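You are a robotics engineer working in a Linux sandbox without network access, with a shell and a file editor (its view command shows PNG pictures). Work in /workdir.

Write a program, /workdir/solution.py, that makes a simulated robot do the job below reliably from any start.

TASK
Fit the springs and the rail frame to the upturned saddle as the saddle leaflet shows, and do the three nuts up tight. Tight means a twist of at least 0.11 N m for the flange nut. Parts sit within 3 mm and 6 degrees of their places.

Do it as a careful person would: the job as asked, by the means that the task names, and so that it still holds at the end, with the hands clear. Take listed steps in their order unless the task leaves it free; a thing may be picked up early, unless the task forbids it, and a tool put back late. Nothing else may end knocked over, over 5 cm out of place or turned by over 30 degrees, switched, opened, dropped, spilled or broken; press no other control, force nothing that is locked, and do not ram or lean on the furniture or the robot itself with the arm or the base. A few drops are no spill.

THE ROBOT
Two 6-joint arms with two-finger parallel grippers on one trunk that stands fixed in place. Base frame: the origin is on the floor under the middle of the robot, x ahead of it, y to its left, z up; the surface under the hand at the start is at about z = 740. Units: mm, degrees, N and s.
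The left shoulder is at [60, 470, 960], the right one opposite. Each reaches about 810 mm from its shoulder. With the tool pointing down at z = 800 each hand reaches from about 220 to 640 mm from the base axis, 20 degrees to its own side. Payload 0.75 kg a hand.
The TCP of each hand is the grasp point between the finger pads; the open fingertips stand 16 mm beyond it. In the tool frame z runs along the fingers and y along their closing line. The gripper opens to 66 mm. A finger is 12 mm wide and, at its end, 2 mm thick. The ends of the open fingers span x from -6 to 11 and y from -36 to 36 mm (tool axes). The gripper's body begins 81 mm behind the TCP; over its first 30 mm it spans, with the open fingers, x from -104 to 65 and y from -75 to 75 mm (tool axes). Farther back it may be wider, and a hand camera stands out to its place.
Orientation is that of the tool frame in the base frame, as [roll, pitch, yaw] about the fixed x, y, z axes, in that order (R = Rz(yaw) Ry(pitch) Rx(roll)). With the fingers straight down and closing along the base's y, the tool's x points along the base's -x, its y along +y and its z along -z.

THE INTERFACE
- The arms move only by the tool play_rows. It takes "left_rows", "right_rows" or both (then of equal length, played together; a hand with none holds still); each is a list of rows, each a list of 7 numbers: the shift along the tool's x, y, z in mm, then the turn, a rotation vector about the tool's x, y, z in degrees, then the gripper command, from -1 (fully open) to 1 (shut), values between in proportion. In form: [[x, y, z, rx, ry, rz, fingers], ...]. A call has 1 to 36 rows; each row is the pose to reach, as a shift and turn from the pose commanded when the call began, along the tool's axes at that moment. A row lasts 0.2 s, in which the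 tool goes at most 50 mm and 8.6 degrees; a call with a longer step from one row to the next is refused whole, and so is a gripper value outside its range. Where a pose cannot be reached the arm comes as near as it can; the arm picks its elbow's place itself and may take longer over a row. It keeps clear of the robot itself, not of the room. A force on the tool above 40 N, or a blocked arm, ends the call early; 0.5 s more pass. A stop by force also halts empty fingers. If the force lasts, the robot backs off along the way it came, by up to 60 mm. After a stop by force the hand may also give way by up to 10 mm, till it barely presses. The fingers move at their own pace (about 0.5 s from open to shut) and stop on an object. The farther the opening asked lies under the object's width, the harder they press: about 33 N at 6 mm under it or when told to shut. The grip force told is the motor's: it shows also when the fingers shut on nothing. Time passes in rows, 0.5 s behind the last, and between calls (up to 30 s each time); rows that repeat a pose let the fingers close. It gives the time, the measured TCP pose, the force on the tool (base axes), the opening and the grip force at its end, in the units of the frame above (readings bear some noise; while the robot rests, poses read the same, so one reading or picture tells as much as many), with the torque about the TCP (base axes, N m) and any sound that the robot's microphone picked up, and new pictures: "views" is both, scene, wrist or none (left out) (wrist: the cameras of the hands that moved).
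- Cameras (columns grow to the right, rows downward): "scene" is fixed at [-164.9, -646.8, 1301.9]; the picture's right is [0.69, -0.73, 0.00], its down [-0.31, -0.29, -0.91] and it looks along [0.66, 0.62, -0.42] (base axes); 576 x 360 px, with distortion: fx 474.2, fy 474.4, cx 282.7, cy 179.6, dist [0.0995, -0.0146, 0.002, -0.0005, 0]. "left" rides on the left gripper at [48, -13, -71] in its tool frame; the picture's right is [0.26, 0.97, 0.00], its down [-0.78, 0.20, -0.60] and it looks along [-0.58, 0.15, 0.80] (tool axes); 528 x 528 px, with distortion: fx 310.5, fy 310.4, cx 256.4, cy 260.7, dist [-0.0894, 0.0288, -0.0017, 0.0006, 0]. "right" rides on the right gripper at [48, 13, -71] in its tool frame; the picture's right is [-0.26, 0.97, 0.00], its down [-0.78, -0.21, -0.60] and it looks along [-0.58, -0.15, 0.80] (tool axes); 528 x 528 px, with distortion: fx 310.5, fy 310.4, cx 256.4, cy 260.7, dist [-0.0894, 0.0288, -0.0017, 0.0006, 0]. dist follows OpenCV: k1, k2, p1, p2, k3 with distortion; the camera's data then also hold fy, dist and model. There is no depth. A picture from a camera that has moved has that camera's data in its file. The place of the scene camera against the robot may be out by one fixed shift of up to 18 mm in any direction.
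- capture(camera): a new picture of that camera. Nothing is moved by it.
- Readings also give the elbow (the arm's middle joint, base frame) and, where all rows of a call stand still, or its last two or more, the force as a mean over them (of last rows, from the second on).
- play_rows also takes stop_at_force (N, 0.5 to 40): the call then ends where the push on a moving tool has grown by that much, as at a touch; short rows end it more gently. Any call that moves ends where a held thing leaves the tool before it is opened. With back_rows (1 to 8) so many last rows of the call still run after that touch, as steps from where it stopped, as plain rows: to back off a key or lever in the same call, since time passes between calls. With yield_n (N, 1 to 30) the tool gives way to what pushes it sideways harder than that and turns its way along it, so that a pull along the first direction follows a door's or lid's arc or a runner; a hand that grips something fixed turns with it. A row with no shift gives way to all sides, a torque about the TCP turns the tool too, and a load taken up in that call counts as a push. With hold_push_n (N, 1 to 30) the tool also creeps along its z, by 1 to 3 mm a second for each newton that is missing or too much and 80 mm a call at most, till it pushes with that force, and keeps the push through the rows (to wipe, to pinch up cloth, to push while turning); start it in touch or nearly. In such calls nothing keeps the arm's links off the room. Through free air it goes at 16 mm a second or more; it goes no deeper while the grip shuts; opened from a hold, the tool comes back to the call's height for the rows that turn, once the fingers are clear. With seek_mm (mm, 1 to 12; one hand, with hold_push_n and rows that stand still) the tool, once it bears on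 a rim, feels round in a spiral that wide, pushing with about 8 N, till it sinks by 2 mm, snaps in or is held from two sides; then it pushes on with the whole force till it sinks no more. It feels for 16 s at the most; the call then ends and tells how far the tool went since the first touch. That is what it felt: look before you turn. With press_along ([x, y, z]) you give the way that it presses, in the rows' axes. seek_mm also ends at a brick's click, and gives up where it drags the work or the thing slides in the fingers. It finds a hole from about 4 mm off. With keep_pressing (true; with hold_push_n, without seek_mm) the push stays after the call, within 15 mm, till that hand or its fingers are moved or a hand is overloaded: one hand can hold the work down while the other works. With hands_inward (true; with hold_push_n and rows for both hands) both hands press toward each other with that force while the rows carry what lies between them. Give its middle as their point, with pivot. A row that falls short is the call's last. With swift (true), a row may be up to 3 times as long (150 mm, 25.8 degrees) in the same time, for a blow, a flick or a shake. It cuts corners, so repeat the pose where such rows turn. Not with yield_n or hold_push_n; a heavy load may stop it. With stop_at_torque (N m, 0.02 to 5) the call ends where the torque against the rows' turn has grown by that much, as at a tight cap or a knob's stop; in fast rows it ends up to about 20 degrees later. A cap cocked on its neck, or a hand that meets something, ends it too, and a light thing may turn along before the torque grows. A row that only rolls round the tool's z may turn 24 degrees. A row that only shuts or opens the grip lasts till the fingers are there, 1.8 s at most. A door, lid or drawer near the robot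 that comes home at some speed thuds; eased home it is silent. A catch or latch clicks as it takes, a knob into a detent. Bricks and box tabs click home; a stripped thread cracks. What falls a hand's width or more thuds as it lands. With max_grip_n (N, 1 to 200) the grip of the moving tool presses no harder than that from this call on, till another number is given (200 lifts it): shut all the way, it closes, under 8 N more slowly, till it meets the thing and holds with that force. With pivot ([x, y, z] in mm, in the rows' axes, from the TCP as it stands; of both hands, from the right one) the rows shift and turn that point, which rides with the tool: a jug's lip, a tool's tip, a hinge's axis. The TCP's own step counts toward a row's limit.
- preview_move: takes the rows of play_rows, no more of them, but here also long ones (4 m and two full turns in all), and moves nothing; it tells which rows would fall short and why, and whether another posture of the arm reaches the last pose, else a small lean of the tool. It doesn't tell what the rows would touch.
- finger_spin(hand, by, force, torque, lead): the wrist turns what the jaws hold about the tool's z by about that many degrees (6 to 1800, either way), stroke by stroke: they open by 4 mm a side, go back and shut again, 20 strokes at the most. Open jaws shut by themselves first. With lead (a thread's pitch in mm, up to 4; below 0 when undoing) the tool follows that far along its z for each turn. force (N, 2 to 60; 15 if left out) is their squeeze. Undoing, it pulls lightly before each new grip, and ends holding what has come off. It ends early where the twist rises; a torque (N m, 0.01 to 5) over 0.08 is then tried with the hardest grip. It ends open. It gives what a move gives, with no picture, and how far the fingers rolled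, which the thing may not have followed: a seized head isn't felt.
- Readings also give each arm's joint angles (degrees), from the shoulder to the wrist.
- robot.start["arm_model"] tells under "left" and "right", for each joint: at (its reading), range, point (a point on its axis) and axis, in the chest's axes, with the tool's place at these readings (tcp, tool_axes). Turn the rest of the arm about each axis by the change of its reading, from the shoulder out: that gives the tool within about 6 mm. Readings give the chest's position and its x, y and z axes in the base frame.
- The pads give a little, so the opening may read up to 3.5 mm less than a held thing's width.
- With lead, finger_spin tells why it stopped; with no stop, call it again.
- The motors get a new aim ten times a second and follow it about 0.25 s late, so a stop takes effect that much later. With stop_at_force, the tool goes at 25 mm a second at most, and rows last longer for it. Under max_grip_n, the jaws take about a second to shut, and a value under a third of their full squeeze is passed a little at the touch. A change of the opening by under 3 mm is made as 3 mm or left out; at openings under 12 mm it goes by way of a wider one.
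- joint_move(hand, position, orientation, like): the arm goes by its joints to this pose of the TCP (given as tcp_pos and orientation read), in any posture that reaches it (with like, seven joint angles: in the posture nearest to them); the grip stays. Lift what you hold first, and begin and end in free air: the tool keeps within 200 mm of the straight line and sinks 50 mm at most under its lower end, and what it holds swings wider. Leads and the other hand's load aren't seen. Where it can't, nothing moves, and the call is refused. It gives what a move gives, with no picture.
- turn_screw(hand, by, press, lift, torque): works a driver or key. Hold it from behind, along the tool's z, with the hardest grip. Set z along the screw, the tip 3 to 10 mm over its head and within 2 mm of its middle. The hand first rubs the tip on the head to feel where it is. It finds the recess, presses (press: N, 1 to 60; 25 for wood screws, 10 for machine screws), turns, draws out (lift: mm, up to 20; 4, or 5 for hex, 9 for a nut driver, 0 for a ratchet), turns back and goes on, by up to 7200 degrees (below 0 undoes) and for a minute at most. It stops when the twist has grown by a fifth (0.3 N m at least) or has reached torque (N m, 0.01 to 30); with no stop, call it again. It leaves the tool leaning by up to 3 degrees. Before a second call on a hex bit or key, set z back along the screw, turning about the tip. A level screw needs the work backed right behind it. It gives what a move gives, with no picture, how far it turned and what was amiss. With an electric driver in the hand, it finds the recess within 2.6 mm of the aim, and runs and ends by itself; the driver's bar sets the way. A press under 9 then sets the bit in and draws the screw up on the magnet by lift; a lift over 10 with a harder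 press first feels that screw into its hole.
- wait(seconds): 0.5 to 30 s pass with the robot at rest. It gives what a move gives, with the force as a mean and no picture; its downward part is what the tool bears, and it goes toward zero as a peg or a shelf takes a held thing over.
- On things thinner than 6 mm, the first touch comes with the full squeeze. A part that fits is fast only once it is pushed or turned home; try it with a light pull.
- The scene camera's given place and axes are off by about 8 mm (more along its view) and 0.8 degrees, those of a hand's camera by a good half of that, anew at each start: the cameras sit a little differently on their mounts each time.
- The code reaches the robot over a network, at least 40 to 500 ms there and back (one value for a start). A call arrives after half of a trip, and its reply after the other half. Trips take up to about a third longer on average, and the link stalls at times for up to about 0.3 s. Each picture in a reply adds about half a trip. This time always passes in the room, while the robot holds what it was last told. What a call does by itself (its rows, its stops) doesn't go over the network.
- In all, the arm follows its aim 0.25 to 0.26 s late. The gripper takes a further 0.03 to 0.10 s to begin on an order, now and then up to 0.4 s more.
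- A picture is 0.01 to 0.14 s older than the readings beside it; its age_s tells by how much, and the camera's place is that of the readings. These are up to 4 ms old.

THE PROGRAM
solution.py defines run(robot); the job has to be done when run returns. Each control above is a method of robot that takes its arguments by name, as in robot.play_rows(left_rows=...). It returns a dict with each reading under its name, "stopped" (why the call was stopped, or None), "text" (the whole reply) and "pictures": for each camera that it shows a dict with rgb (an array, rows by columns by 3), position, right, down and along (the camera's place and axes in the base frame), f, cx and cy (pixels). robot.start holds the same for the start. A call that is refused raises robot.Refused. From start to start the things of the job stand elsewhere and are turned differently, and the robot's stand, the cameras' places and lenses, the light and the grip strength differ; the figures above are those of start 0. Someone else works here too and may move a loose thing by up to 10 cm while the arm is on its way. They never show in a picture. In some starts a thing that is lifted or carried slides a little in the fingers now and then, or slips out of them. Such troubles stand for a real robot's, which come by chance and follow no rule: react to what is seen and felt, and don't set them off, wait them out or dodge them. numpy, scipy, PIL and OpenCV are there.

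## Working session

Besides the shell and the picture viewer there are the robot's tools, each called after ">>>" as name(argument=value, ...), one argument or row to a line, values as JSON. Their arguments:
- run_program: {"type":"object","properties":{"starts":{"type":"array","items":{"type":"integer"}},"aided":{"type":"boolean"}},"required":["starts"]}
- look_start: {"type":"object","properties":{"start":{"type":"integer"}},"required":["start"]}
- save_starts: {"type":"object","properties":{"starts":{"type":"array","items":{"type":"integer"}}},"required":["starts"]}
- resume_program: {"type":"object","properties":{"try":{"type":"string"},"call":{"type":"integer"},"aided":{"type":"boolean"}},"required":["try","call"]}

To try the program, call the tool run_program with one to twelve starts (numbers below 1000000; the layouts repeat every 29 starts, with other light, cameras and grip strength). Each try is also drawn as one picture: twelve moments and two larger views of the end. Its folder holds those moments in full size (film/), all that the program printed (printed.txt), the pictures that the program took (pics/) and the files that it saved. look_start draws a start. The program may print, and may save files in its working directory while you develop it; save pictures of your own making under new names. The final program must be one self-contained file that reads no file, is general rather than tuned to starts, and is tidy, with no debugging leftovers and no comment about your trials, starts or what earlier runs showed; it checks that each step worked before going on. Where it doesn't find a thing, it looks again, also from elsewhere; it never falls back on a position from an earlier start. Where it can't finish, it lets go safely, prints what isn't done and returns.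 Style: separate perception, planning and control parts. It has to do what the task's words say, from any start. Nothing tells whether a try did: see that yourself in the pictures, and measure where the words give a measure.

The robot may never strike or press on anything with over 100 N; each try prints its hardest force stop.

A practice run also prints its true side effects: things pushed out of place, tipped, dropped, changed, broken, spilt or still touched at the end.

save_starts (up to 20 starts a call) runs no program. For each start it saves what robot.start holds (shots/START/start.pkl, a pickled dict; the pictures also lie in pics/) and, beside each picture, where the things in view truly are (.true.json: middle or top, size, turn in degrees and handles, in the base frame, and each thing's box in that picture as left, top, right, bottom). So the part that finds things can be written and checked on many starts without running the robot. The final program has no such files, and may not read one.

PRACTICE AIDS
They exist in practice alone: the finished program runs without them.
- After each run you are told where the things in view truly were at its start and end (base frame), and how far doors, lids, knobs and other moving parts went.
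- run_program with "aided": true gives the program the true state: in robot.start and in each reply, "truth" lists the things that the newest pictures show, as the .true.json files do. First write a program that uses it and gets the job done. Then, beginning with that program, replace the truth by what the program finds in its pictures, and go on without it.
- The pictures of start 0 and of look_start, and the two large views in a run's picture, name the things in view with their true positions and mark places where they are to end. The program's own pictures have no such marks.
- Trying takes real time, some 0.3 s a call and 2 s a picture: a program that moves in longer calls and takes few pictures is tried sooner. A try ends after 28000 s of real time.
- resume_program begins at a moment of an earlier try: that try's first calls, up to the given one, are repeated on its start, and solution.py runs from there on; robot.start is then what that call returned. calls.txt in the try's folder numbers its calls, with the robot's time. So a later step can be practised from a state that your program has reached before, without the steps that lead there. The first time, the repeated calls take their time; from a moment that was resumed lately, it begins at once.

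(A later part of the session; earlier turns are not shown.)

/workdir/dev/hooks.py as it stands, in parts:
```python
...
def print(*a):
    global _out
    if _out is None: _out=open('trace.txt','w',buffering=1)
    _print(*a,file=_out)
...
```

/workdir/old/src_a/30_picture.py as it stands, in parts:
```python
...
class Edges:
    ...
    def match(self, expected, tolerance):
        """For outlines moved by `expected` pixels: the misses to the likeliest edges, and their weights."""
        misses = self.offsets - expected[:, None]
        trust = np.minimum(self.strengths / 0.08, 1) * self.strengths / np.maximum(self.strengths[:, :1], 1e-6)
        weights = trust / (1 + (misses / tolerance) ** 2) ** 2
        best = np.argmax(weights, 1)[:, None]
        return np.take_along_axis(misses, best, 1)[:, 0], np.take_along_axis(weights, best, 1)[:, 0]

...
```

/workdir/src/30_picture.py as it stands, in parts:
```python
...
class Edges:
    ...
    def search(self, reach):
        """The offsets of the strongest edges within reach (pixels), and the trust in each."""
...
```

>>> run_program(
  starts=[275,252,253,254,255,256,257,258],
)

```text
start 275: the program ran to its end; ended at 614 s after 211 calls; force stops 0; side effects: none; picture: runs/045_start275/film.png
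truly, at the start (base frame, mm): spring cup middle [335.0, 50.0, 761.0], turned -90.0 degrees; spring cup middle [335.0, 190.0, 757.0], turned -90.0 degrees; large coil spring middle [394.0, 253.0, 770.0], turned -91.0 degrees; spring cup middle [410.0, 50.0, 761.0], turned -90.0 degrees; spring cup middle [410.0, 190.0, 757.0], turned -90.0 degrees; large coil spring middle [464.0, 251.0, 770.0], turned 81.0 degrees; small nose spring middle [274.0, 258.0, 760.0], turned -121.0 degrees; rail frame middle [365.0, -443.0, 764.0], turned -6.0 degrees; cross brace middle [500.0, 145.0, 760.0], turned -90.0 degrees; flange nut middle [505.0, -317.0, 762.0], turned -90.0 degrees; flange nut middle [505.0, -379.0, 762.0], turned -90.0 degrees; flange nut middle [505.0, -441.0, 762.0], turned -90.0 degrees; saddle top middle [405.0, -135.0, 805.0], turned -90.0 degrees; saddle board middle [430.0, -140.0, 764.0], turned -90.0 degrees
truly, at the end (base frame, mm): spring cup middle [464.0, -59.0, 776.0], turned -119.0 degrees; spring cup middle [344.0, -61.0, 776.0], turned -101.0 degrees; large coil spring middle [343.0, -62.0, 805.0], turned -58.0 degrees; spring cup middle [410.0, 50.0, 761.0], turned -90.0 degrees; spring cup middle [410.0, 190.0, 757.0], turned -90.0 degrees; large coil spring middle [465.0, -59.0, 805.0], turned 123.0 degrees; small nose spring middle [274.0, 258.0, 760.0], turned -121.0 degrees; rail frame middle [365.0, -443.0, 764.0], turned -6.0 degrees; cross brace middle [500.0, 145.0, 760.0], turned -90.0 degrees; flange nut middle [505.0, -317.0, 762.0], turned -90.0 degrees; flange nut middle [505.0, -379.0, 762.0], turned -90.0 degrees; flange nut middle [505.0, -441.0, 762.0], turned -90.0 degrees; saddle board middle [430.0, -140.0,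 764.0], turned -90.0 degrees; saddle top middle [405.0, -135.0, 805.0], turned -89.0 degrees; saddle leaflet middle [700.0, -415.0, 873.0], turned -90.0 degrees
c166 Setback: the large spring does not go onto its stud.
undone []
real time 779

start 252: the program ran to its end; ended at 459 s after 177 calls; force stops 0; side effects: none; picture: runs/045_start252/film.png
truly, at the start (base frame, mm): spring cup middle [385.0, 100.0, 761.0], turned -90.0 degrees; spring cup middle [385.0, 240.0, 757.0], turned -90.0 degrees; large coil spring middle [303.0, 34.0, 770.0], turned 147.0 degrees; spring cup middle [460.0, 100.0, 761.0], turned -90.0 degrees; spring cup middle [460.0, 240.0, 757.0], turned -90.0 degrees; large coil spring middle [305.0, 178.0, 770.0], turned -63.0 degrees; small nose spring middle [524.0, 306.0, 760.0], turned 121.0 degrees; rail frame middle [424.0, -431.0, 763.0], turned -180.0 degrees; cross brace middle [550.0, 195.0, 760.0], turned -90.0 degrees; flange nut middle [555.0, -267.0, 762.0], turned -90.0 degrees; flange nut middle [555.0, -329.0, 762.0], turned -90.0 degrees; flange nut middle [555.0, -391.0, 762.0], turned -90.0 degrees; saddle top middle [455.0, -85.0, 805.0], turned -90.0 degrees; saddle board middle [480.0, -90.0, 764.0], turned -90.0 degrees; folded orange t-shirt middle [775.0, 192.0, 771.0], turned -89.0 degrees
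truly, at the end (base frame, mm): spring cup middle [514.0, -11.0, 776.0], turned -135.0 degrees; spring cup middle [428.0, 68.0, 753.0], turned 121.0 degrees; large coil spring middle [515.0, -11.0, 805.0], turned 157.0 degrees; spring cup middle [454.0, 93.0, 764.0], turned -84.0 degrees; spring cup middle [394.0, -10.0, 776.0], turned 170.0 degrees; large coil spring middle [395.0, -9.0, 805.0], turned -106.0 degrees; small nose spring middle [527.0, 309.0, 760.0], turned 121.0 degrees; rail frame middle [424.0, -431.0, 763.0], turned 179.0 degrees; cross brace middle [550.0, 195.0, 760.0], turned -90.0 degrees; flange nut middle [555.0, -267.0, 762.0], turned -90.0 degrees; flange nut middle [555.0, -329.0, 762.0], turned -90.0 degrees; flange nut middle [555.0, -391.0, 762.0], turned -90.0 degrees; saddle board middle [480.0, -90.0, 764.0], turned -90.0 degrees; saddle top middle [454.0, -86.0, 805.0], turned -90.0 degrees; cage nut middle [590.0, -615.0, 761.0], turned -90.0 degrees
c61 Setback: the left arm was stopped on its way (stopped in row 10 (left hand): the held thing left the tool; the commanded pose is now the measured one).
undone []
real time 579

start 253: the program ran to its end; ended at 535 s after 190 calls; force stops 0; side effects: none; picture: runs/045_start253/film.png
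truly, at the start (base frame, mm): spring cup middle [385.0, 50.0, 761.0], turned -90.0 degrees; spring cup middle [385.0, 190.0, 757.0], turned -90.0 degrees; large coil spring middle [317.0, 248.0, 770.0], turned 160.0 degrees; spring cup middle [460.0, 50.0, 761.0], turned -90.0 degrees; spring cup middle [460.0, 190.0, 757.0], turned -90.0 degrees; large coil spring middle [302.0, -85.0, 770.0], turned 37.0 degrees; small nose spring middle [472.0, 254.0, 760.0], turned -29.0 degrees; rail frame middle [440.0, -391.0, 782.0], turned -90.0 degrees; cross brace middle [550.0, 145.0, 760.0], turned -90.0 degrees; flange nut middle [555.0, -317.0, 762.0], turned -90.0 degrees; flange nut middle [555.0, -379.0, 762.0], turned -90.0 degrees; flange nut middle [555.0, -441.0, 762.0], turned -90.0 degrees; saddle top middle [455.0, -135.0, 805.0], turned -90.0 degrees; saddle board middle [480.0, -140.0, 764.0], turned -90.0 degrees; folded orange t-shirt middle [775.0, 142.0, 771.0], turned -89.0 degrees
truly, at the end (base frame, mm): spring cup middle [385.0, 50.0, 761.0], turned -90.0 degrees; spring cup middle [395.0, -60.0, 776.0], turned 162.0 degrees; large coil spring middle [396.0, -61.0, 805.0], turned -157.0 degrees; spring cup middle [515.0, -61.0, 776.0], turned -144.0 degrees; spring cup middle [405.0, 84.0, 759.0], turned 127.0 degrees; large coil spring middle [516.0, -60.0, 805.0], turned 79.0 degrees; small nose spring middle [476.0, 251.0, 760.0], turned -28.0 degrees; rail frame middle [440.0, -391.0, 782.0], turned -90.0 degrees; cross brace middle [550.0, 145.0, 760.0], turned -90.0 degrees; flange nut middle [555.0, -317.0, 762.0], turned -90.0 degrees; flange nut middle [555.0, -379.0, 762.0], turned -90.0 degrees; flange nut middle [555.0, -441.0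, 762.0], turned -90.0 degrees; saddle board middle [480.0, -140.0, 764.0], turned -90.0 degrees; saddle top middle [455.0, -136.0, 805.0], turned -90.0 degrees
c39 Setback: the left arm was stopped on its way (stopped in row 18 (left hand): the held thing left the tool; the commanded pose is now the measured one).
undone []
real time 643

start 254: the program ran to its end; ended at 592 s after 195 calls; force stops 0; side effects: none; picture: runs/045_start254/film.png
truly, at the start (base frame, mm): spring cup middle [385.0, 100.0, 761.0], turned -90.0 degrees; spring cup middle [385.0, 240.0, 757.0], turned -90.0 degrees; large coil spring middle [353.0, 307.0, 770.0], turned 111.0 degrees; spring cup middle [460.0, 100.0, 761.0], turned -90.0 degrees; spring cup middle [460.0, 240.0, 757.0], turned -90.0 degrees; large coil spring middle [594.0, -102.0, 779.0], turned 176.0 degrees; small nose spring middle [598.0, -153.0, 769.0], turned -107.0 degrees; rail frame middle [384.0, -389.0, 762.0], turned -12.0 degrees; cross brace middle [550.0, 195.0, 760.0], turned -90.0 degrees; flange nut middle [555.0, -267.0, 762.0], turned -90.0 degrees; flange nut middle [555.0, -329.0, 762.0], turned -90.0 degrees; flange nut middle [555.0, -391.0, 762.0], turned -90.0 degrees; saddle top middle [455.0, -85.0, 805.0], turned -90.0 degrees; saddle board middle [480.0, -90.0, 764.0], turned -90.0 degrees
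truly, at the end (base frame, mm): spring cup middle [515.0, -11.0, 776.0], turned -122.0 degrees; spring cup middle [512.0, 214.0, 753.0], turned 120.0 degrees; large coil spring middle [394.0, -9.0, 805.0], turned 14.0 degrees; spring cup middle [460.0, 100.0, 761.0], turned -90.0 degrees; spring cup middle [394.0, -10.0, 776.0], turned 143.0 degrees; large coil spring middle [515.0, -11.0, 805.0], turned -170.0 degrees; small nose spring middle [598.0, -153.0, 769.0], turned -107.0 degrees; rail frame middle [384.0, -389.0, 761.0], turned -12.0 degrees; cross brace middle [550.0, 195.0, 760.0], turned -90.0 degrees; flange nut middle [555.0, -267.0, 762.0], turned -90.0 degrees; flange nut middle [555.0, -329.0, 762.0], turned -90.0 degrees; flange nut middle [555.0, -391.0, 762.0], turned -90.0 degrees; saddle board middle [480.0, -90.0, 764.0], turned -90.0 degrees; saddle top middle [454.0, -86.0, 805.0], turned -90.0 degrees; cage nut middle [590.0, -615.0, 761.0], turned -90.0 degrees
c63 Setback: the left arm was stopped on its way (stopped in row 4 (left hand): the held thing left the tool; the commanded pose is now the measured one).
undone []
real time 715

start 255: the program ran to its end; ended at 633 s after 207 calls; force stops 0; side effects: none; picture: runs/045_start255/film.png
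truly, at the start (base frame, mm): spring cup middle [335.0, 100.0, 761.0], turned -90.0 degrees; spring cup middle [335.0, 240.0, 757.0], turned -90.0 degrees; large coil spring middle [555.0, -36.0, 779.0], turned -133.0 degrees; spring cup middle [410.0, 100.0, 761.0], turned -90.0 degrees; spring cup middle [410.0, 240.0, 757.0], turned -90.0 degrees; large coil spring middle [337.0, 180.0, 779.0], turned -83.0 degrees; small nose spring middle [558.0, 163.0, 769.0], turned 35.0 degrees; rail frame middle [390.0, -341.0, 782.0], turned -90.0 degrees; cross brace middle [500.0, 195.0, 760.0], turned -90.0 degrees; flange nut middle [505.0, -267.0, 762.0], turned -90.0 degrees; flange nut middle [505.0, -329.0, 762.0], turned -90.0 degrees; flange nut middle [505.0, -391.0, 762.0], turned -90.0 degrees; saddle top middle [405.0, -85.0, 805.0], turned -90.0 degrees; saddle board middle [430.0, -90.0, 764.0], turned -90.0 degrees
truly, at the end (base frame, mm): spring cup middle [465.0, -10.0, 776.0], turned -131.0 degrees; spring cup middle [344.0, -10.0, 776.0], turned -100.0 degrees; large coil spring middle [465.0, -11.0, 805.0], turned -137.0 degrees; spring cup middle [410.0, 100.0, 761.0], turned -90.0 degrees; spring cup middle [410.0, 240.0, 757.0], turned -90.0 degrees; large coil spring middle [344.0, -10.0, 805.0], turned -67.0 degrees; small nose spring middle [558.0, 163.0, 769.0], turned 35.0 degrees; rail frame middle [390.0, -341.0, 782.0], turned -90.0 degrees; cross brace middle [500.0, 195.0, 760.0], turned -90.0 degrees; flange nut middle [505.0, -267.0, 762.0], turned -90.0 degrees; flange nut middle [505.0, -329.0, 762.0], turned -90.0 degrees; flange nut middle [505.0, -391.0, 762.0], turned -90.0 degrees; saddle board middle [430.0, -90.0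, 764.0], turned -90.0 degrees; saddle top middle [404.0, -86.0, 805.0], turned -90.0 degrees; saddle leaflet middle [700.0, -365.0, 873.0], turned -90.0 degrees
c161 Setback: the large spring does not go onto its stud.
undone []
real time 814

start 256: the program ran to its end; ended at 308 s after 117 calls; force stops 0; side effects: none; picture: runs/045_start256/film.png
truly, at the start (base frame, mm): spring cup middle [385.0, 200.0, 761.0], turned -90.0 degrees; spring cup middle [385.0, 340.0, 757.0], turned -90.0 degrees; large coil spring middle [300.0, 30.0, 770.0], turned -67.0 degrees; spring cup middle [460.0, 200.0, 761.0], turned -90.0 degrees; spring cup middle [460.0, 340.0, 757.0], turned -90.0 degrees; large coil spring middle [366.0, 405.0, 770.0], turned 26.0 degrees; small nose spring middle [607.0, 200.0, 769.0], turned 5.0 degrees; rail frame middle [424.0, -270.0, 764.0], turned 6.0 degrees; cross brace middle [550.0, 295.0, 760.0], turned -90.0 degrees; flange nut middle [555.0, -167.0, 762.0], turned -90.0 degrees; flange nut middle [555.0, -229.0, 762.0], turned -90.0 degrees; flange nut middle [555.0, -291.0, 762.0], turned -90.0 degrees; saddle top middle [455.0, 15.0, 805.0], turned -90.0 degrees; saddle board middle [480.0, 10.0, 764.0], turned -90.0 degrees
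truly, at the end (base frame, mm): spring cup middle [394.0, 90.0, 776.0], turned -74.0 degrees; spring cup middle [385.0, 340.0, 757.0], turned -90.0 degrees; large coil spring middle [513.0, 91.0, 805.0], turned -45.0 degrees; spring cup middle [513.0, 91.0, 776.0], turned 7.0 degrees; spring cup middle [460.0, 340.0, 757.0], turned -90.0 degrees; large coil spring middle [394.0, 90.0, 805.0], turned -9.0 degrees; small nose spring middle [607.0, 200.0, 769.0], turned 5.0 degrees; rail frame middle [424.0, -270.0, 764.0], turned 6.0 degrees; cross brace middle [550.0, 295.0, 760.0], turned -90.0 degrees; flange nut middle [555.0, -291.0, 762.0], turned -90.0 degrees; cage nut middle [590.0, -515.0, 761.0], turned -90.0 degrees; cage nut middle [590.0, -580.0, 761.0], turned -90.0 degrees; saddle top middle [454.0, 15.0, 805.0], turned -89.0 degrees
undone []
real time 431

start 257: the program ran to its end; ended at 635 s after 218 calls; force stops 0; side effects: none; picture: runs/045_start257/film.png
truly, at the start (base frame, mm): spring cup middle [385.0, 50.0, 761.0], turned -90.0 degrees; spring cup middle [385.0, 190.0, 757.0], turned -90.0 degrees; large coil spring middle [615.0, 194.0, 779.0], turned 104.0 degrees; spring cup middle [460.0, 50.0, 761.0], turned -90.0 degrees; spring cup middle [460.0, 190.0, 757.0], turned -90.0 degrees; large coil spring middle [612.0, -9.0, 779.0], turned -149.0 degrees; small nose spring middle [298.0, 242.0, 751.0], turned -128.0 degrees; rail frame middle [419.0, -469.0, 764.0], turned -174.0 degrees; cross brace middle [550.0, 145.0, 760.0], turned -90.0 degrees; flange nut middle [555.0, -317.0, 762.0], turned -90.0 degrees; flange nut middle [555.0, -379.0, 762.0], turned -90.0 degrees; flange nut middle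 [555.0, -441.0, 762.0], turned -90.0 degrees; saddle top middle [455.0, -135.0, 805.0], turned -90.0 degrees; saddle board middle [480.0, -140.0, 764.0], turned -90.0 degrees
truly, at the end (base frame, mm): spring cup middle [513.0, -57.0, 776.0], turned -125.0 degrees; spring cup middle [510.0, 167.0, 753.0], turned -170.0 degrees; large coil spring middle [512.0, -56.0, 805.0], turned 137.0 degrees; spring cup middle [393.0, -59.0, 776.0], turned -77.0 degrees; spring cup middle [510.0, 196.0, 758.0], turned -160.0 degrees; large coil spring middle [393.0, -59.0, 805.0], turned 167.0 degrees; small nose spring middle [298.0, 242.0, 751.0], turned -128.0 degrees; rail frame middle [419.0, -469.0, 764.0], turned -174.0 degrees; cross brace middle [550.0, 145.0, 760.0], turned -90.0 degrees; flange nut middle [555.0, -317.0, 762.0], turned -90.0 degrees; flange nut middle [555.0, -379.0, 762.0], turned -90.0 degrees; flange nut middle [555.0, -441.0, 762.0], turned -90.0 degrees; saddle board middle [480.0, -140.0, 764.0], turned -90.0 degrees; saddle top middle [454.0, -134.0, 805.0], turned -89.0 degrees
c58 Setback: the left arm was stopped on its way (stopped in row 6 (left hand): the held thing left the tool; the commanded pose is now the measured one).
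c91 Setback: the lower spring cup is not where it was.
c159 Setback: the large spring does not go onto its stud.
undone []
real time 755

start 258: the program ran to its end; ended at 537 s after 191 calls; force stops 0; side effects: none; picture: runs/045_start258/film.png
truly, at the start (base frame, mm): spring cup middle [385.0, 100.0, 761.0], turned -90.0 degrees; spring cup middle [385.0, 240.0, 757.0], turned -90.0 degrees; large coil spring middle [324.0, 303.0, 770.0], turned 155.0 degrees; spring cup middle [460.0, 100.0, 761.0], turned -90.0 degrees; spring cup middle [460.0, 240.0, 757.0], turned -90.0 degrees; large coil spring middle [608.0, -46.0, 779.0], turned 15.0 degrees; small nose spring middle [306.0, 52.0, 760.0], turned -86.0 degrees; rail frame middle [423.0, -394.0, 764.0], turned -107.0 degrees; cross brace middle [550.0, 195.0, 760.0], turned -90.0 degrees; flange nut middle [555.0, -267.0, 762.0], turned -90.0 degrees; flange nut middle [555.0, -329.0, 762.0], turned -90.0 degrees; flange nut middle [555.0, -391.0, 762.0], turned -90.0 degrees; saddle top middle [455.0, -85.0, 805.0], turned -90.0 degrees; saddle board middle [480.0, -90.0, 764.0], turned -90.0 degrees; saddle leaflet middle [750.0, -365.0, 873.0], turned -90.0 degrees
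truly, at the end (base frame, mm): spring cup middle [514.0, -10.0, 776.0], turned -119.0 degrees; spring cup middle [394.0, -9.0, 776.0], turned 104.0 degrees; large coil spring middle [395.0, -10.0, 805.0], turned -170.0 degrees; spring cup middle [460.0, 100.0, 761.0], turned -90.0 degrees; spring cup middle [460.0, 240.0, 757.0], turned -90.0 degrees; large coil spring middle [513.0, -11.0, 805.0], turned -4.0 degrees; small nose spring middle [306.0, 52.0, 760.0], turned -86.0 degrees; rail frame middle [423.0, -394.0, 764.0], turned -107.0 degrees; cross brace middle [550.0, 195.0, 760.0], turned -90.0 degrees; flange nut middle [555.0, -267.0, 762.0], turned -90.0 degrees; flange nut middle [555.0, -329.0, 762.0], turned -90.0 degrees; flange nut middle [555.0, -391.0, 762.0], turned -90.0 degrees; saddle board middle [480.0, -90.0, 764.0], turned -90.0 degrees; saddle top middle [454.0, -85.0, 805.0], turned -90.0 degrees; cage nut middle [590.0, -615.0, 761.0], turned -90.0 degrees
c112 Setback: the large spring does not go onto its stud.
undone []
real time 564
```

```bash
cd /workdir; for s in 275 252 253 254 255 256 257 258; do echo == $s; python3 - <<E
L=open('/workdir/runs/045_start$s/trace.txt').read().split('\n')
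on=False;stops=[]
for i,l in enumerate(L):
    if 'INJECTED' in l: on=True; print('  ',l); stops=[]
    if on and l.strip().startswith('_dip'):
        for m in L[i:i+6]:
            if 'IN HAND' in m: stops.append(round(-float(m.split('miss [')[1].split()[2]),1)); break
    if on and ('SAY' in l or 'ON SADDLE' in l):
        print('     ',stops,l[:120]); stops=[]
E
done
```

```text
== 275
   INJECTED slide 6.325602188587132
      [77.9, 6.6, 7.5, 7.2, 12.8, 7.4]   ON SADDLE large spring [0.0 0.0 0.0 0.0 0.0 0.0]
   INJECTED tilt -10.671044572644702
      [79.2, 8.1, 7.8, 8.2, 8.0, 7.8, 8.3, 8.8] SAY c166 t466 rt629 Setback: the large spring does not go onto its stud.
      []   ON SADDLE large spring None
      [78.4, -0.8]   ON SADDLE large spring [0.0 0.0 0.0 0.0 0.0 0.0]
== 252
   INJECTED slide 6.866876585920284
      [77.0, 6.1, 6.9, 6.1, 5.9]   ON SADDLE large spring [0.0 0.0 0.0 0.0 0.0 0.0]
   INJECTED tilt -9.508929633020223
      [80.2, 7.8, 1.1]   ON SADDLE large spring [0.0 0.0 0.0 0.0 0.0 0.0]
== 253
   INJECTED slide 6.08584055025837
      [76.5, 4.7, 4.7, 4.8, 4.6, 5.4, 10.0, 5.5]   ON SADDLE large spring [0.0 0.0 0.0 0.0 0.0 0.0]
   INJECTED tilt 10.43615268705796
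      [74.7, 7.8, 7.2, 1.2]   ON SADDLE large spring [0.0 0.0 0.0 0.0 0.0 0.0]
== 254
   INJECTED slide 6.240676816887625
      [75.4, 5.6, 5.7, 5.7, 11.3, 6.4]   ON SADDLE large spring [0.0 0.0 0.0 0.0 0.0 0.0]
   INJECTED tilt -10.172222121539924
      [78.6, 6.7, 6.4, 6.5, 5.5]   ON SADDLE large spring [0.0 0.0 0.0 0.0 0.0 0.0]
== 255
   INJECTED slide 6.366874698001223
      [78.0, 77.8, 77.7, 78.1, 76.6, 6.1, 6.4, 6.8, 11.3, 6.1]   ON SADDLE large spring [0.0 0.0 0.0 0.0 0.0 0.0]
   INJECTED tilt -11.510217684525042
      [78.6, 8.2, 8.2, 8.2, 7.8, 7.7, 8.2, 8.0] SAY c161 t466 rt648 Setback: the large spring does not go onto its stud.
      []   ON SADDLE large spring None
      [74.2, -0.6]   ON SADDLE large spring [0.0 0.0 0.0 0.0 0.0 0.0]
== 256
   INJECTED slide 5.159497772984215
      [77.3, 4.8, 4.7, 8.8, 4.0, 4.0, 8.9, 4.8]   ON SADDLE large spring [0.0 0.0 0.0 0.0 0.0 0.0]
   INJECTED tilt 11.90697545173223
      [74.5, 8.1, 6.8, 3.9, 1.1]   ON SADDLE large spring [0.0 0.0 0.0 0.0 0.0 0.0]
== 257
   INJECTED slide 5.905999073274753
      [78.4, 5.9, 6.8, 6.4, 6.4, 5.9, 5.9, 6.0] SAY c159 t462 rt562 Setback: the large spring does not go onto its stud.
      []   ON SADDLE large spring None
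      [77.4, 0.3]   ON SADDLE large spring [0.0 0.0 0.0 0.0 0.0 0.0]
   INJECTED tilt 7.113365440641687
      [77.1, 2.2]   ON SADDLE large spring [0.0 0.0 0.0 0.0 0.0 0.0]
== 258
   INJECTED slide 6.14922103906205
      [77.0, 77.9, 76.1, 76.4, 77.8, 81.5, 79.4] SAY c112 t296 rt314 Setback: the large spring does not go onto its stud.
      []   ON SADDLE large spring None
      [76.7, -0.2]   ON SADDLE large spring [0.0 0.0 0.0 0.0 0.0 0.0]
   INJECTED tilt 8.574699663687282
      [76.1, 7.0, 7.1, 0.8]   ON SADDLE large spring [0.0 0.0 0.0 0.0 0.0 0.0]
```

```bash
cd /workdir && diff -r src old/src_035; for s in 252 253 254 257; do echo == $s; grep -n "STEP\|SAY\|PLAN" runs/045_start$s/trace.txt | cut -c1-210; done
```

```text
diff -r src/80_arm.py old/src_035/80_arm.py
133d132
<         aims += self._giving_in()
149,154d147
<     def _giving_in(self):
<         """Aims that lead back to where the arm is, if something has held it far from its aim."""
<         slack = self.joints + self.lag.sag(self.joints)
<         apart = twist_between(self.linkage.tool(self.aim), self.linkage.tool(slack))
<         return list(paced(self.linkage, [self.aim, slack], 30.0, 6.0)) if length(apart / (25, 25, 25, 4, 4, 4)) > 1 else []
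< 
169,173c162
<         path = way_over(self, tool, self.scene.obstacles(), margin)
<         picture = self._proceed(path, options)
<         if length((self.tool - self.tool_for(path[-1]))[:3, 3]) > 25:
<             raise Setback(f"something holds the {self.side} arm back")
<         return picture
---
>         return self._proceed(way_over(self, tool, self.scene.obstacles(), margin), options)
diff -r src/85_handling.py old/src_035/85_handling.py
14d13
<     UNSEEN_SLIDE = 7.5
121c120
<         self.arm.travel(self._tool_for(height * Z_AXIS), 12 if self.part.sharp else 18)
---
>         self.arm.travel(self._tool_for(height * Z_AXIS), 12)
163,166c162
<         """Gets the part over what it meets at the height `gate`, trying round about if it does not go.
< 
<         A spring that stops just over its place time after time is home, and has slid in the fingers.
<         """
---
>         """Gets the part over what it meets at the height `gate`, trying round about if it does not go."""
169,170c165
<         asides = [np.zeros(3)] + [search * spin(2, ahead + angle)[:, 0] for angle in (0, 180, 60, 240, 120, 300)]
<         for failures, aside in enumerate(asides):
---
>         for aside in [np.zeros(3)] + [search * spin(2, ahead + angle)[:, 0] for angle in (0, 180, 60, 240, 120, 300)]:
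176,177c171
<             home = not self.part.sharp and failures > 2 and self._height < self.UNSEEN_SLIDE
<             if seen and (home or self._height < gate - passed) and length(self._offset[:2]) < play:
---
>             if seen and self._height < gate - passed and length(self._offset[:2]) < play:
diff -r src/90_job.py old/src_035/90_job.py
239c239
<                 arm.rise(max(140 - (arm.tool @ arm.hold)[2, 3], 12))
---
>                 arm.rise(max(125 - (arm.tool @ arm.hold)[2, 3], 5))
== 252
1:STEP fit lower spring cup on the far stud c0 t0 rt1
31:PLAN lower spring cup right cost 0.8+1.7 pitch 25->25 yaw 75->30 from [-95.1 190.0 8.0] to [35.2 80.1 28.0]
99:STEP fit lower spring cup on the near stud c31 t78 rt106
124:PLAN upper spring cup left cost 1.3+2.8 pitch 40->72 yaw -30->-110 from [-95.1 330.1 4.0] to [22.6 285.1 41.7]
156:PLAN lower spring cup left cost 1.1+2.2 pitch 10->10 yaw -15->-30 from [32.0 312.3 0.0] to [-85.5 79.7 28.0]
174:SAY c61 t171 rt186 Setback: the left arm was stopped on its way (stopped in row 10 (left hand): the held thing left the tool; the commanded pose is now the measured one).
179:STEP fit lower spring cup on the near stud c64 t174 rt188
207:PLAN upper spring cup left cost 1.4+2.8 pitch 40->72 yaw 30->-110 from [-19.9 330.2 4.0] to [22.6 285.1 41.7]
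240:PLAN lower spring cup left cost 1.4+3.6 pitch 15->15 yaw -0->-0 from [35.7 303.4 0.0] to [-85.6 79.6 28.0]
307:STEP fit large spring on the far stud c107 t294 rt308
309:PLAN large spring right cost 0.8+0.7 pitch 25->25 yaw 30->45 from [-177.3 123.6 -9.0] to [33.4 79.4 26.3]
454:STEP fit large spring on the near stud c148 t387 rt490
456:PLAN large spring left cost 0.4+0.2 pitch 10->10 yaw -15->-60 from [-175.1 267.1 -9.0] to [-85.8 80.0 26.3]
== 253
1:STEP fit lower spring cup on the far stud c0 t0 rt1
39:PLAN upper spring cup left cost 1.6+2.6 pitch 40->72 yaw 45->-110 from [-20.1 329.9 4.0] to [22.6 285.1 41.7]
72:PLAN lower spring cup left cost 1.1+1.2 pitch 0->0 yaw -15->-90 from [28.6 307.3 0.0] to [-72.0 221.0 0.0]
90:SAY c39 t122 rt135 Setback: the left arm was stopped on its way (stopped in row 18 (left hand): the held thing left the tool; the commanded pose is now the measured one).
95:STEP fit lower spring cup on the far stud c42 t127 rt138
135:PLAN lower spring cup right cost 0.8+1.2 pitch 25->25 yaw 60->15 from [-19.8 189.7 8.0] to [35.0 79.5 28.0]
184:STEP fit lower spring cup on the near stud c72 t222 rt226
217:PLAN upper spring cup left cost 1.4+2.6 pitch 40->72 yaw 15->-110 from [-95.4 330.0 4.0] to [22.6 285.1 41.7]
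249:PLAN lower spring cup left cost 1.5+3.3 pitch 20->20 yaw -15->-30 from [29.5 306.8 0.0] to [-84.9 80.1 28.0]
297:STEP fit large spring on the far stud c114 t352 rt346
299:PLAN large spring right cost 0.9+0.3 pitch 20->20 yaw 15->45 from [-178.4 54.9 -9.0] to [34.8 79.6 26.3]
464:STEP fit large spring on the near stud c159 t454 rt542
466:PLAN large spring left cost 1.2+0.8 pitch 20->20 yaw -105->-60 from [-163.9 388.3 -9.0] to [-85.3 80.3 26.3]
== 254
1:STEP fit lower spring cup on the far stud c0 t0 rt1
44:PLAN lower spring cup right cost 0.8+1.9 pitch 25->25 yaw 60->30 from [-94.7 190.1 8.0] to [35.2 80.1 28.0]
88:STEP fit lower spring cup on the near stud c32 t109 rt131
119:PLAN upper spring cup left cost 1.3+2.9 pitch 40->72 yaw -30->-110 from [-94.9 330.3 4.0] to [22.6 285.1 41.7]
150:PLAN lower spring cup left cost 1.1+2.3 pitch 10->10 yaw -15->-30 from [29.7 305.1 0.0] to [-85.0 79.8 28.0]
163:SAY c63 t220 rt219 Setback: the left arm was stopped on its way (stopped in row 4 (left hand): the held thing left the tool; the commanded pose is now the measured one).
168:STEP fit lower spring cup on the near stud c66 t226 rt223
205:PLAN upper spring cup left cost 1.4+2.9 pitch 40->72 yaw 30->-110 from [-20.2 330.3 4.0] to [22.6 285.1 41.7]
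236:PLAN lower spring cup left cost 0.3+1.9 pitch 12->10 yaw 15->-30 from [31.1 305.1 8.5] to [-84.9 79.8 28.0]
284:STEP fit large spring on the far stud c109 t370 rt349
286:PLAN large spring right cost 0.7+0.7 pitch 30->30 yaw 30->45 from [113.9 -12.6 0.0] to [35.1 78.9 26.3]
423:STEP fit large spring on the near stud c148 t470 rt543
425:PLAN large spring left cost 0.6+0.4 pitch 10->10 yaw 30->-60 from [-126.6 398.9 -9.0] to [-85.3 79.9 26.3]
== 257
1:STEP fit lower spring cup on the far stud c0 t0 rt1
31:PLAN lower spring cup right cost 0.2+1.1 pitch 15->15 yaw 60->30 from [-94.9 189.8 8.0] to [35.0 80.0 28.0]
80:STEP fit lower spring cup on the near stud c28 t76 rt97
109:PLAN upper spring cup left cost 1.4+3.9 pitch 40->73 yaw 15->-142 from [-95.0 330.0 4.0] to [22.6 285.1 41.7]
140:PLAN lower spring cup left cost 1.5+3.1 pitch 20->20 yaw -15->-30 from [28.2 307.2 0.0] to [-84.6 80.0 28.0]
153:SAY c58 t179 rt191 Setback: the left arm was stopped on its way (stopped in row 6 (left hand): the held thing left the tool; the commanded pose is now the measured one).
158:STEP fit lower spring cup on the near stud c61 t184 rt194
192:PLAN upper spring cup left cost 1.6+3.9 pitch 40->73 yaw 45->-142 from [-20.3 329.9 4.0] to [22.6 285.1 41.7]
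223:PLAN lower spring cup left cost 0.8+2.7 pitch 21->20 yaw 16->-30 from [31.1 303.5 9.1] to [-84.6 80.2 28.0]
232:SAY c91 t286 rt279 Setback: the lower spring cup is not where it was.
235:STEP fit lower spring cup on the near stud c92 t290 rt281
269:PLAN lower spring cup left cost 0.3+2.8 pitch 20->20 yaw -45->-30 from [-20.6 189.0 8.0] to [-84.8 79.6 28.0]
322:STEP fit large spring on the far stud c120 t376 rt374
323:PLAN large spring left cost 1.7+1.9 pitch 40->40 yaw -60->-60 from [134.9 335.3 0.0] to [34.7 79.5 26.3]
469:SAY c159 t462 rt562 Setback: the large spring does not go onto its stud.
495:STEP fit large spring on the far stud c168 t484 rt594
532:PLAN large spring left cost 1.6+2.2 pitch 40->40 yaw -60->-29 from [87.7 152.8 0.0] to [33.1 82.3 26.3]
588:STEP fit large spring on the near stud c199 t582 rt692
589:PLAN large spring left cost 3.5+2.3 pitch 55->55 yaw -60->-104 from [131.2 131.4 0.0] to [-86.6 80.2 26.3]
```

```bash
cd /workdir && sed -n 156,178p runs/045_start252/trace.txt | grep -v "see#" | cut -c1-200; echo; sed -n 72,94p runs/045_start253/trace.txt | grep -v "see#"| cut -c1-200; echo; sed -n 150,167p runs/045_start254/trace.txt | grep -v "see#"| cut -c1-200; echo; sed -n 140,157p runs/045_start257/trace.txt | grep -v "see#"| cut -c1-200; echo 044; sed -n 167,186p runs/044_start252/trace.txt | grep -v "see#"| cut -c1-200; cat dev/t_slips.py | head -50
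```

```text
PLAN lower spring cup left cost 1.1+2.2 pitch 10->10 yaw -15->-30 from [32.0 312.3 0.0] to [-85.5 79.7 28.0]
  l c56 t159 rt177 tip [31.4 313.3 57.2] err [-0.6 1.1 0.9 0.0 -0.0 0.0] q [-28 -43 73 -0 52 -13] F [-2 1 -1] tw -0.01 op 66.0
    fit(pin_down) #56 share 0.84 n 94 d [-0.4 -0.0 0.3 0.3 -1.9 0.0] at [31.6 312.2 0.3] tilt [-1.9 -0.3]
    fit(_resight) #56 share 0.73 n 114 d [0.4 0.1 0.0 0.0 0.0 0.0] at [32.1 312.3 0.0] tilt [-0.0 0.0]
  l c57 t162 rt178 tip [33.4 311.9 14.9] err [1.3 -0.3 1.1 -0.0 -0.3 -0.2] q [-28 -38 73 0 46 -13] F [3 -1 -0] tw 0.02 op 54.1
    fit(pin_down) #57 share 0.68 n 109 d [-0.1 0.0 0.1 -0.3 -0.2 -0.0] at [32.0 312.3 0.1] tilt [-0.2 0.3]
    fit(_resight) #57 share 0.67 n 108 d [0.0 -0.1 0.0 0.0 0.0 0.0] at [32.0 312.3 0.0] tilt [0.0 -0.0]
  l c58 t164 rt180 tip [31.9 312.1 2.4] err [-0.1 -0.1 1.1 -0.2 -0.0 0.0] q [-28 -37 74 -0 45 -13] F [0 0 -1] tw -0.03 op 54.1
  set_opening 0 c59 t165 rt181 -> 39.4 gf 30.5
  l c60 t167 rt183 tip [32.9 311.0 32.2] err [0.8 -1.0 -0.3 -0.2 -0.1 -0.1] q [-28 -40 73 -0 48 -13] F [8 -4 -2] tw -0.00 op 39.4
    fit(_find_in_hand) #60 share 0.66 n 105 d [1.9 -0.3 -0.2 0.2 -0.2 -0.0] at [34.9 310.7 29.6] tilt [-0.3 0.0]
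    fit(_find_in_hand) #60 share 0.68 n 104 d [2.3 -0.3 -0.6 0.2 -0.6 -0.2] at [35.2 310.7 29.2] tilt [-0.7 0.1]
    IN HAND hold [-1.5 0.2 1.7 -0.1 -0.0 0.2]
   c61 TEXT {} stopped in row 10 (left hand): the held thing left the tool; the commanded pose is now the measured one |  []
  l c61 t171 rt186 tip [-65.2 125.5 114.2] err [22.2 45.2 -18.5 0.0 0.2 3.0] q [-51 -39 53 1 68 -23] F [2 -1 1] tw -0.02 op 0.0 STOPPED
SAY c61 t171 rt186 Setback: the left arm was stopped on its way (stopped in row 10 (left hand): the held thing left the tool; the commanded pose is now the measured one).
JOB recover c61 t171 rt186
  set_opening 14.0 c62 t172 rt186 -> 13.9 gf 0.0
  l c63 t174 rt187 tip [-64.8 125.1 130.6] err [0.5 -0.5 -4.4 0.4 0.2 0.0] q [-51 -39 50 1 71 -23] F [5 -5 -1] tw 0.01 op 13.9
  jump l c64 t174 rt188 tip [-64.6 124.8 130.7] err [0.2 -0.2 0.1 -0.1 -0.0 -0.0]

PLAN lower spring cup left cost 1.1+1.2 pitch 0->0 yaw -15->-90 from [28.6 307.3 0.0] to [-72.0 221.0 0.0]
  l c34 t109 rt120 tip [28.0 307.2 56.7] err [-0.6 0.2 1.0 0.1 -0.0 0.3] q [-35 -30 47 3 74 -24] F [-8 5 -1] tw -0.02 op 65.6
    fit(pin_down) #34 share 0.88 n 96 d [-0.1 -0.0 0.2 0.0 -0.5 -0.0] at [28.5 307.2 0.2] tilt [-0.5 -0.0]
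    fit(_resight) #34 share 0.86 n 113 d [0.1 0.0 0.0 0.0 0.0 0.0] at [28.6 307.2 0.0] tilt [-0.0 -0.0]
  l c35 t112 rt122 tip [28.7 306.8 15.6] err [0.1 -0.5 1.6 -0.1 -0.1 -0.0] q [-35 -26 49 3 69 -23] F [2 -1 -1] tw -0.00 op 53.8
    fit(pin_down) #35 share 0.79 n 113 d [-0.0 0.0 0.1 0.1 -0.4 0.0] at [28.5 307.3 0.1] tilt [-0.4 -0.1]
    fit(_resight) #35 share 0.77 n 114 d [0.0 0.0 0.0 0.0 0.0 0.0] at [28.6 307.3 0.0] tilt [-0.0 0.0]
  l c36 t114 rt126 tip [28.0 307.3 0.5] err [-0.6 0.0 0.1 -0.0 0.1 -0.0] q [-35 -25 49 3 68 -23] F [-2 0 -1] tw -0.06 op 53.8
  set_opening 0 c37 t115 rt127 -> 40.0 gf 27.2
  l c38 t117 rt130 tip [28.3 308.2 28.7] err [-0.0 0.0 -2.2 0.0 0.0 -0.1] q [-35 -27 48 3 71 -23] F [8 -5 -1] tw -0.02 op 40.0
    fit(_find_in_hand) #38 share 0.52 n 95 d [-0.2 0.1 0.3 0.1 -0.5 0.0] at [28.6 308.3 28.2] tilt [-0.5 -0.2]
    fit(_find_in_hand) #38 share 0.52 n 95 d [-0.2 0.1 0.3 0.2 -0.5 0.0] at [28.6 308.3 28.2] tilt [-0.4 -0.3]
    IN HAND hold [-0.3 0.1 0.2 -0.1 -0.5 -0.2]
   c39 TEXT {} stopped in row 18 (left hand): the held thing left the tool; the commanded pose is now the measured one |  []
  l c39 t122 rt135 tip [-72.9 221.2 39.4] err [-0.8 -0.2 -1.2 0.3 0.2 -0.1] q [-49 -32 56 3 69 37] F [-1 2 -1] tw 0.02 op 0.0 STOPPED
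SAY c39 t122 rt135 Setback: the left arm was stopped on its way (stopped in row 18 (left hand): the held thing left the tool; the commanded pose is now the measured one).
JOB recover c39 t122 rt135
  set_opening 14.0 c40 t123 rt136 -> 14.1 gf 0.0
  l c41 t126 rt137 tip [-72.4 221.2 131.8] err [0.3 -0.2 -3.2 0.2 0.3 -0.1] q [-49 -38 49 3 82 37] F [1 -2 -1] tw 0.03 op 14.1
  jump l c42 t127 rt138 tip [-72.4 221.2 131.9] err [0.0 -0.0 0.1 0.0 -0.0 -0.0]

PLAN lower spring cup left cost 1.1+2.3 pitch 10->10 yaw -15->-30 from [29.7 305.1 0.0] to [-85.0 79.8 28.0]
  l c59 t211 rt209 tip [30.0 306.8 56.1] err [0.5 1.6 -0.2 0.2 0.1 0.2] q [-30 -42 70 3 54 -12] F [-6 4 -1] tw 0.01 op 65.7
    fit(pin_down) #59 share 0.78 n 105 d [-0.2 -0.0 0.1 -0.6 -0.7 -0.0] at [29.5 305.1 0.1] tilt [-0.7 0.6]
    fit(_resight) #59 share 0.74 n 116 d [0.2 -0.1 0.0 0.0 0.0 0.0] at [29.7 305.1 0.0] tilt [0.0 -0.0]
  l c60 t214 rt211 tip [28.8 305.1 15.5] err [-0.8 -0.0 1.6 -0.0 -0.1 0.1] q [-30 -38 72 3 49 -12] F [-4 2 0] tw -0.04 op 53.8
    fit(pin_down) #60 share 0.77 n 111 d [-0.0 0.0 0.0 -0.1 -0.2 -0.0] at [29.6 305.1 0.0] tilt [-0.2 0.1]
    fit(_resight) #60 share 0.77 n 115 d [0.0 -0.0 0.0 0.0 0.0 0.0] at [29.7 305.1 0.0] tilt [0.0 -0.0]
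  l c61 t216 rt213 tip [29.6 305.0 2.5] err [0.0 -0.1 1.1 0.1 0.1 0.2] q [-30 -36 71 4 47 -13] F [-4 3 -1] tw 0.01 op 53.8
  set_opening 0 c62 t218 rt216 -> 39.3 gf 32.7
   c63 TEXT {'views': 'wrist'} stopped in row 4 (left hand): the held thing left the tool; the commanded pose is now the measured one |  []
  l c63 t220 rt219 tip [30.6 304.4 22.9] err [0.1 0.1 -10.0 -0.0 -0.1 0.1] q [-30 -38 71 3 49 -12] F [5 -3 1] tw -0.01 op 0.0 STOPPED
SAY c63 t220 rt219 Setback: the left arm was stopped on its way (stopped in row 4 (left hand): the held thing left the tool; the commanded pose is now the measured one).
JOB recover c63 t220 rt219
  set_opening 14.0 c64 t221 rt220 -> 14.1 gf 0.1
  l c65 t225 rt222 tip [28.5 306.9 130.0] err [-1.1 2.2 -5.0 0.5 0.6 0.2] q [-30 -48 66 3 65 -11] F [4 -2 -1] tw 0.02 op 14.1
  jump l c66 t226 rt223 tip [28.6 306.9 130.1] err [0.1 0.0 0.1 0.0 0.0 -0.0]

PLAN lower spring cup left cost 1.5+3.1 pitch 20->20 yaw -15->-30 from [28.2 307.2 0.0] to [-84.6 80.0 28.0]
  l c54 t170 rt179 tip [28.3 306.5 58.0] err [0.1 -0.6 0.8 -0.1 -0.2 0.2] q [-36 -43 74 10 42 -34] F [1 -0 0] tw 0.01 op 65.5
    fit(pin_down) #54 share 0.79 n 107 d [-0.0 0.0 0.0 -0.1 -0.5 -0.0] at [28.2 307.2 0.0] tilt [-0.5 0.1]
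    fit(_resight) #54 share 0.78 n 110 d [0.0 -0.0 0.0 0.0 0.0 0.0] at [28.2 307.2 0.0] tilt [-0.0 0.0]
  l c55 t173 rt181 tip [28.3 306.4 15.4] err [0.1 -0.7 1.5 -0.2 -0.1 -0.1] q [-36 -38 75 11 36 -35] F [3 -2 -1] tw 0.01 op 53.6
    fit(pin_down) #55 share 0.70 n 121 d [-0.1 0.1 0.1 -0.0 -0.2 -0.0] at [28.1 307.2 0.1] tilt [-0.2 0.0]
    fit(_resight) #55 share 0.70 n 114 d [-0.0 -0.0 0.0 0.0 0.0 0.0] at [28.2 307.2 0.0] tilt [-0.0 0.0]
  l c56 t175 rt185 tip [27.2 307.1 2.2] err [-1.0 -0.2 -0.1 -0.1 -0.0 -0.0] q [-36 -37 76 12 35 -36] F [-4 3 -0] tw -0.02 op 53.6
  set_opening 0 c57 t176 rt189 -> 39.5 gf 32.9
   c58 TEXT {'views': 'wrist'} stopped in row 6 (left hand): the held thing left the tool; the commanded pose is now the measured one |  []
  l c58 t179 rt191 tip [27.4 306.7 32.9] err [0.7 -0.6 0.5 -0.0 0.1 0.2] q [-36 -40 75 10 39 -34] F [6 -4 0] tw -0.05 op 0.0 STOPPED
SAY c58 t179 rt191 Setback: the left arm was stopped on its way (stopped in row 6 (left hand): the held thing left the tool; the commanded pose is now the measured one).
JOB recover c58 t179 rt191
  set_opening 14.0 c59 t180 rt192 -> 14.0 gf 0.0
  l c60 t183 rt194 tip [24.8 308.5 129.4] err [-1.7 2.1 -5.6 0.6 0.7 -0.1] q [-36 -49 70 7 53 -30] F [2 -2 -2] tw -0.01 op 14.0
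  jump l c61 t184 rt194 tip [24.8 308.3 129.6] err [-0.0 -0.2 0.2 -0.0 0.0 0.1]
044
PLAN lower spring cup left cost 1.1+2.2 pitch 10->10 yaw -30->-30 from [28.2 313.7 0.0] to [-85.7 79.6 28.0]
  l c60 t167 rt164 tip [29.0 312.4 57.7] err [1.0 -1.2 1.6 -0.2 -0.1 0.1] q [-27 -43 73 -4 51 5] F [6 -4 -1] tw -0.01 op 66.0
    fit(pin_down) #60 share 0.80 n 108 d [-0.4 0.1 0.5 0.1 -1.4 0.0] at [27.8 313.8 0.5] tilt [-1.4 -0.1]
    fit(_resight) #60 share 0.73 n 118 d [0.3 -0.0 0.0 0.0 0.0 0.0] at [28.2 313.7 0.0] tilt [0.0 -0.0]
  l c61 t169 rt166 tip [26.3 314.6 13.1] err [-1.8 0.8 -0.8 0.2 0.1 -0.3] q [-27 -39 75 -4 45 5] F [-6 4 -1] tw -0.03 op 54.1
    fit(pin_down) #61 share 0.71 n 103 d [-0.0 0.0 0.0 -0.2 -0.2 0.0] at [28.2 313.7 0.0] tilt [-0.2 0.2]
    fit(_resight) #61 share 0.71 n 105 d [0.0 -0.0 0.0 0.0 0.0 0.0] at [28.2 313.7 0.0] tilt [-0.0 0.0]
  l c62 t171 rt167 tip [27.4 313.4 2.3] err [-0.7 -0.4 0.9 0.0 -0.0 -0.2] q [-27 -38 75 -4 44 5] F [-5 3 -2] tw -0.06 op 54.1
  set_opening 0 c63 t172 rt168 -> 39.8 gf 30.5
  l c64 t175 rt170 tip [28.3 313.3 31.8] err [0.2 0.4 -0.7 -0.1 -0.0 0.2] q [-27 -41 75 -4 47 5] F [4 -1 -2] tw -0.05 op 39.8
    fit(_find_in_hand) #64 share 0.64 n 103 d [2.1 -1.0 0.3 -0.4 -0.6 -0.0] at [29.9 312.7 29.5] tilt [-0.6 0.4]
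    fit(_find_in_hand) #64 share 0.66 n 103 d [2.4 -1.1 -0.0 -0.5 -0.9 -0.1] at [30.2 312.6 29.1] tilt [-0.9 0.6]
    IN HAND hold [-1.7 0.2 1.1 0.0 -0.5 0.1]
  l c65 t178 rt173 tip [-87.0 83.2 134.5] err [0.9 2.7 2.2 0.1 0.0 0.2] q [-55 -34 40 1 77 -24] F [-7 11 -4] tw 0.01 op 39.8
  _thread [84.2]
  _align [88.7, 0.7]
  l c66 t180 rt175 tip [-86.0 80.8 118.8] err [1.0 1.1 -0.1 -0.0 -0.0 0.1] q [-55 -33 41 1 75 -24] F [-8 11 -2] tw -0.03 op 39.8
from t_slide import *
import re
n=0
for d in sorted(glob.glob('/workdir/runs/02[0-46-9]_start*')+glob.glob('/workdir/runs/03*_start*')):
    try: tr=open(d+'/trace.txt').read()
    except OSError: continue
    r=d.split('/')[-1].replace('start',''); n+=1
    for m in re.finditer(r'c(\d+) TEXT.*in row (\d+).*left the tool',tr):
        c=int(m.group(1)); before=tr[:m.start()]; plan=re.findall(r'PLAN (\w+ \w+)',before)[-1]
        phase=re.findall(r'^\s+(_\w+|set_opening)',before,re.M)[-1]; k=len(re.findall(r'^  [lr] c',before.split('set_opening')[-1],re.M))
        tip=re.search(r'tip (\[.*?\])',tr[m.end():]).group(1)
        L=getlog(r); B=board_centre(r); name={'lower spring':'spring cup','upper spring':'spring cup','large spring':'large coil spring','nose spring':'small nose spring'}.get(plan,plan)
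        t0=np.array([float(x) for x in tip[1:-1].split()]); out=None
        for e in L:
            if e['kind']=='call' and c+1<e['call']<c+14:
                T=[t for t in e['reply'].get('truth') or [] if t['name']==name]
                for t in T:
                    p=np.array(t['centre'])-B
                    if out is None or length((p-t0)[:2])<=out[0]+.5: out=(length((p-t0)[:2]),f(p,0),t['tilt'])
        print(r,c,plan,phase,k,'row',m.group(2),tip,'->',out and out[1:])
print(n)
```

```bash
cd /workdir && cat > dev/t_board.py <<'E'
import glob,re,collections
S=collections.defaultdict(lambda:[0,0,[]])
for d in sorted(glob.glob('/workdir/runs/0[2-9]*_start*')):
    try: tr=open(d+'/trace.txt').read()
    except OSError: continue
    if int(d.split('/')[-1][:3])<24: continue
    parts=re.split(r'^(?=PLAN )',tr,flags=re.M)[1:]
    for p in parts:
        m=re.match(r'PLAN (.*?) (left|right) cost .*pitch (\d+)->(\d+).*from \[(\S+) (\S+) (\S+)\]',p)
        p=re.split(r'^(?:STEP|JOB)',p,flags=re.M)[0]
        g=re.search(r'set_opening 0 .*-> (\S+) gf (\S+)',p)
        if not g: continue
        z=float(m.group(7)); key=(m.group(1),'board' if abs(z)<0.6 else 'other')
        slip='left the tool' in p
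        tipz=re.findall(r'tip \[\S+ \S+ (\S+)\]',p[:g.start()])[-1]
        S[key][0]+=1; S[key][1]+=slip
        if key[1]=='board' and key[0] in('lower spring cup','cross brace','upper spring cup','flange nut'): S[key][2].append((d.split('/')[-1].replace('start',''),m.group(3),tipz,g.group(1),g.group(2),'SLIP' if slip else ''))
for k,v in sorted(S.items()):
    print(k,v[0],v[1])
    for e in v[2]: print('     ',*e)
E
python3 dev/t_board.py
```

```text
('cross brace', 'other') 58 2
('flange nut', 'board') 23 0
      027_148 5 2.9 13.1 31.2 
      027_153 10 5.1 13.4 19.9 
      027_158 10 5.0 13.1 32.7 
      027_160 10 5.4 13.2 28.9 
      029_174 10 4.9 13.1 32.8 
      029_179 15 3.7 13.2 30.1 
      029_179 15 5.3 13.2 30.2 
      029_181 25 6.4 13.3 21.8 
      029_191 10 5.2 13.2 22.9 
      031_201 0 2.6 12.8 32.8 
      031_203 10 6.7 13.3 32.8 
      031_205 0 2.7 12.9 32.9 
      032_206 5 6.4 13.4 21.9 
      032_206 5 3.3 13.2 21.7 
      032_210 25 6.5 13.3 24.8 
      032_210 30 6.2 13.3 24.9 
      032_211 10 4.7 13.2 29.5 
      032_212 0 3.9 13.2 23.7 
      033_220 25 6.4 13.3 26.9 
      033_227 15 5.2 13.2 21.4 
      033_235 5 6.7 13.1 30.1 
      033_235 15 6.3 13.1 29.7 
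      033_239 25 5.7 13.2 29.1 
('flange nut', 'other') 212 1
('large spring', 'board') 70 0
('large spring', 'other') 109 3
('lower spring cup', 'board') 17 4
      031_200 10 1.6 39.6 27.9 
      031_202 10 1.5 39.6 33.3 
      031_204 0 0.7 40.7 32.7 
      041_275 25 2.9 39.4 33.2 
      044_252 10 2.3 39.8 30.5 
      044_253 20 3.8 39.4 27.7 
      044_254 10 2.2 39.5 33.0 
      044_275 25 1.9 39.6 33.5 
      045_252 10 2.4 39.4 30.5 SLIP
      045_252 15 2.9 39.4 29.8 
      045_253 0 0.5 40.0 27.2 SLIP
      045_253 20 2.5 39.4 27.3 
      045_254 10 2.5 39.3 32.7 SLIP
      045_255 5 1.4 40.0 30.3 
      045_257 20 2.2 39.5 32.9 SLIP
      045_258 10 2.1 39.5 30.9 
      045_275 15 1.6 39.4 32.7 
('lower spring cup', 'other') 163 0
('nose spring', 'board') 44 1
('nose spring', 'other') 24 0
('rail frame', 'other') 59 2
('upper spring cup', 'board') 4 0
      027_166 25 3.2 39.5 33.0 
      031_200 40 6.4 40.8 28.6 
      031_202 40 5.0 39.6 33.3 
      031_204 40 6.2 40.7 33.6 
('upper spring cup', 'other') 137 1
```

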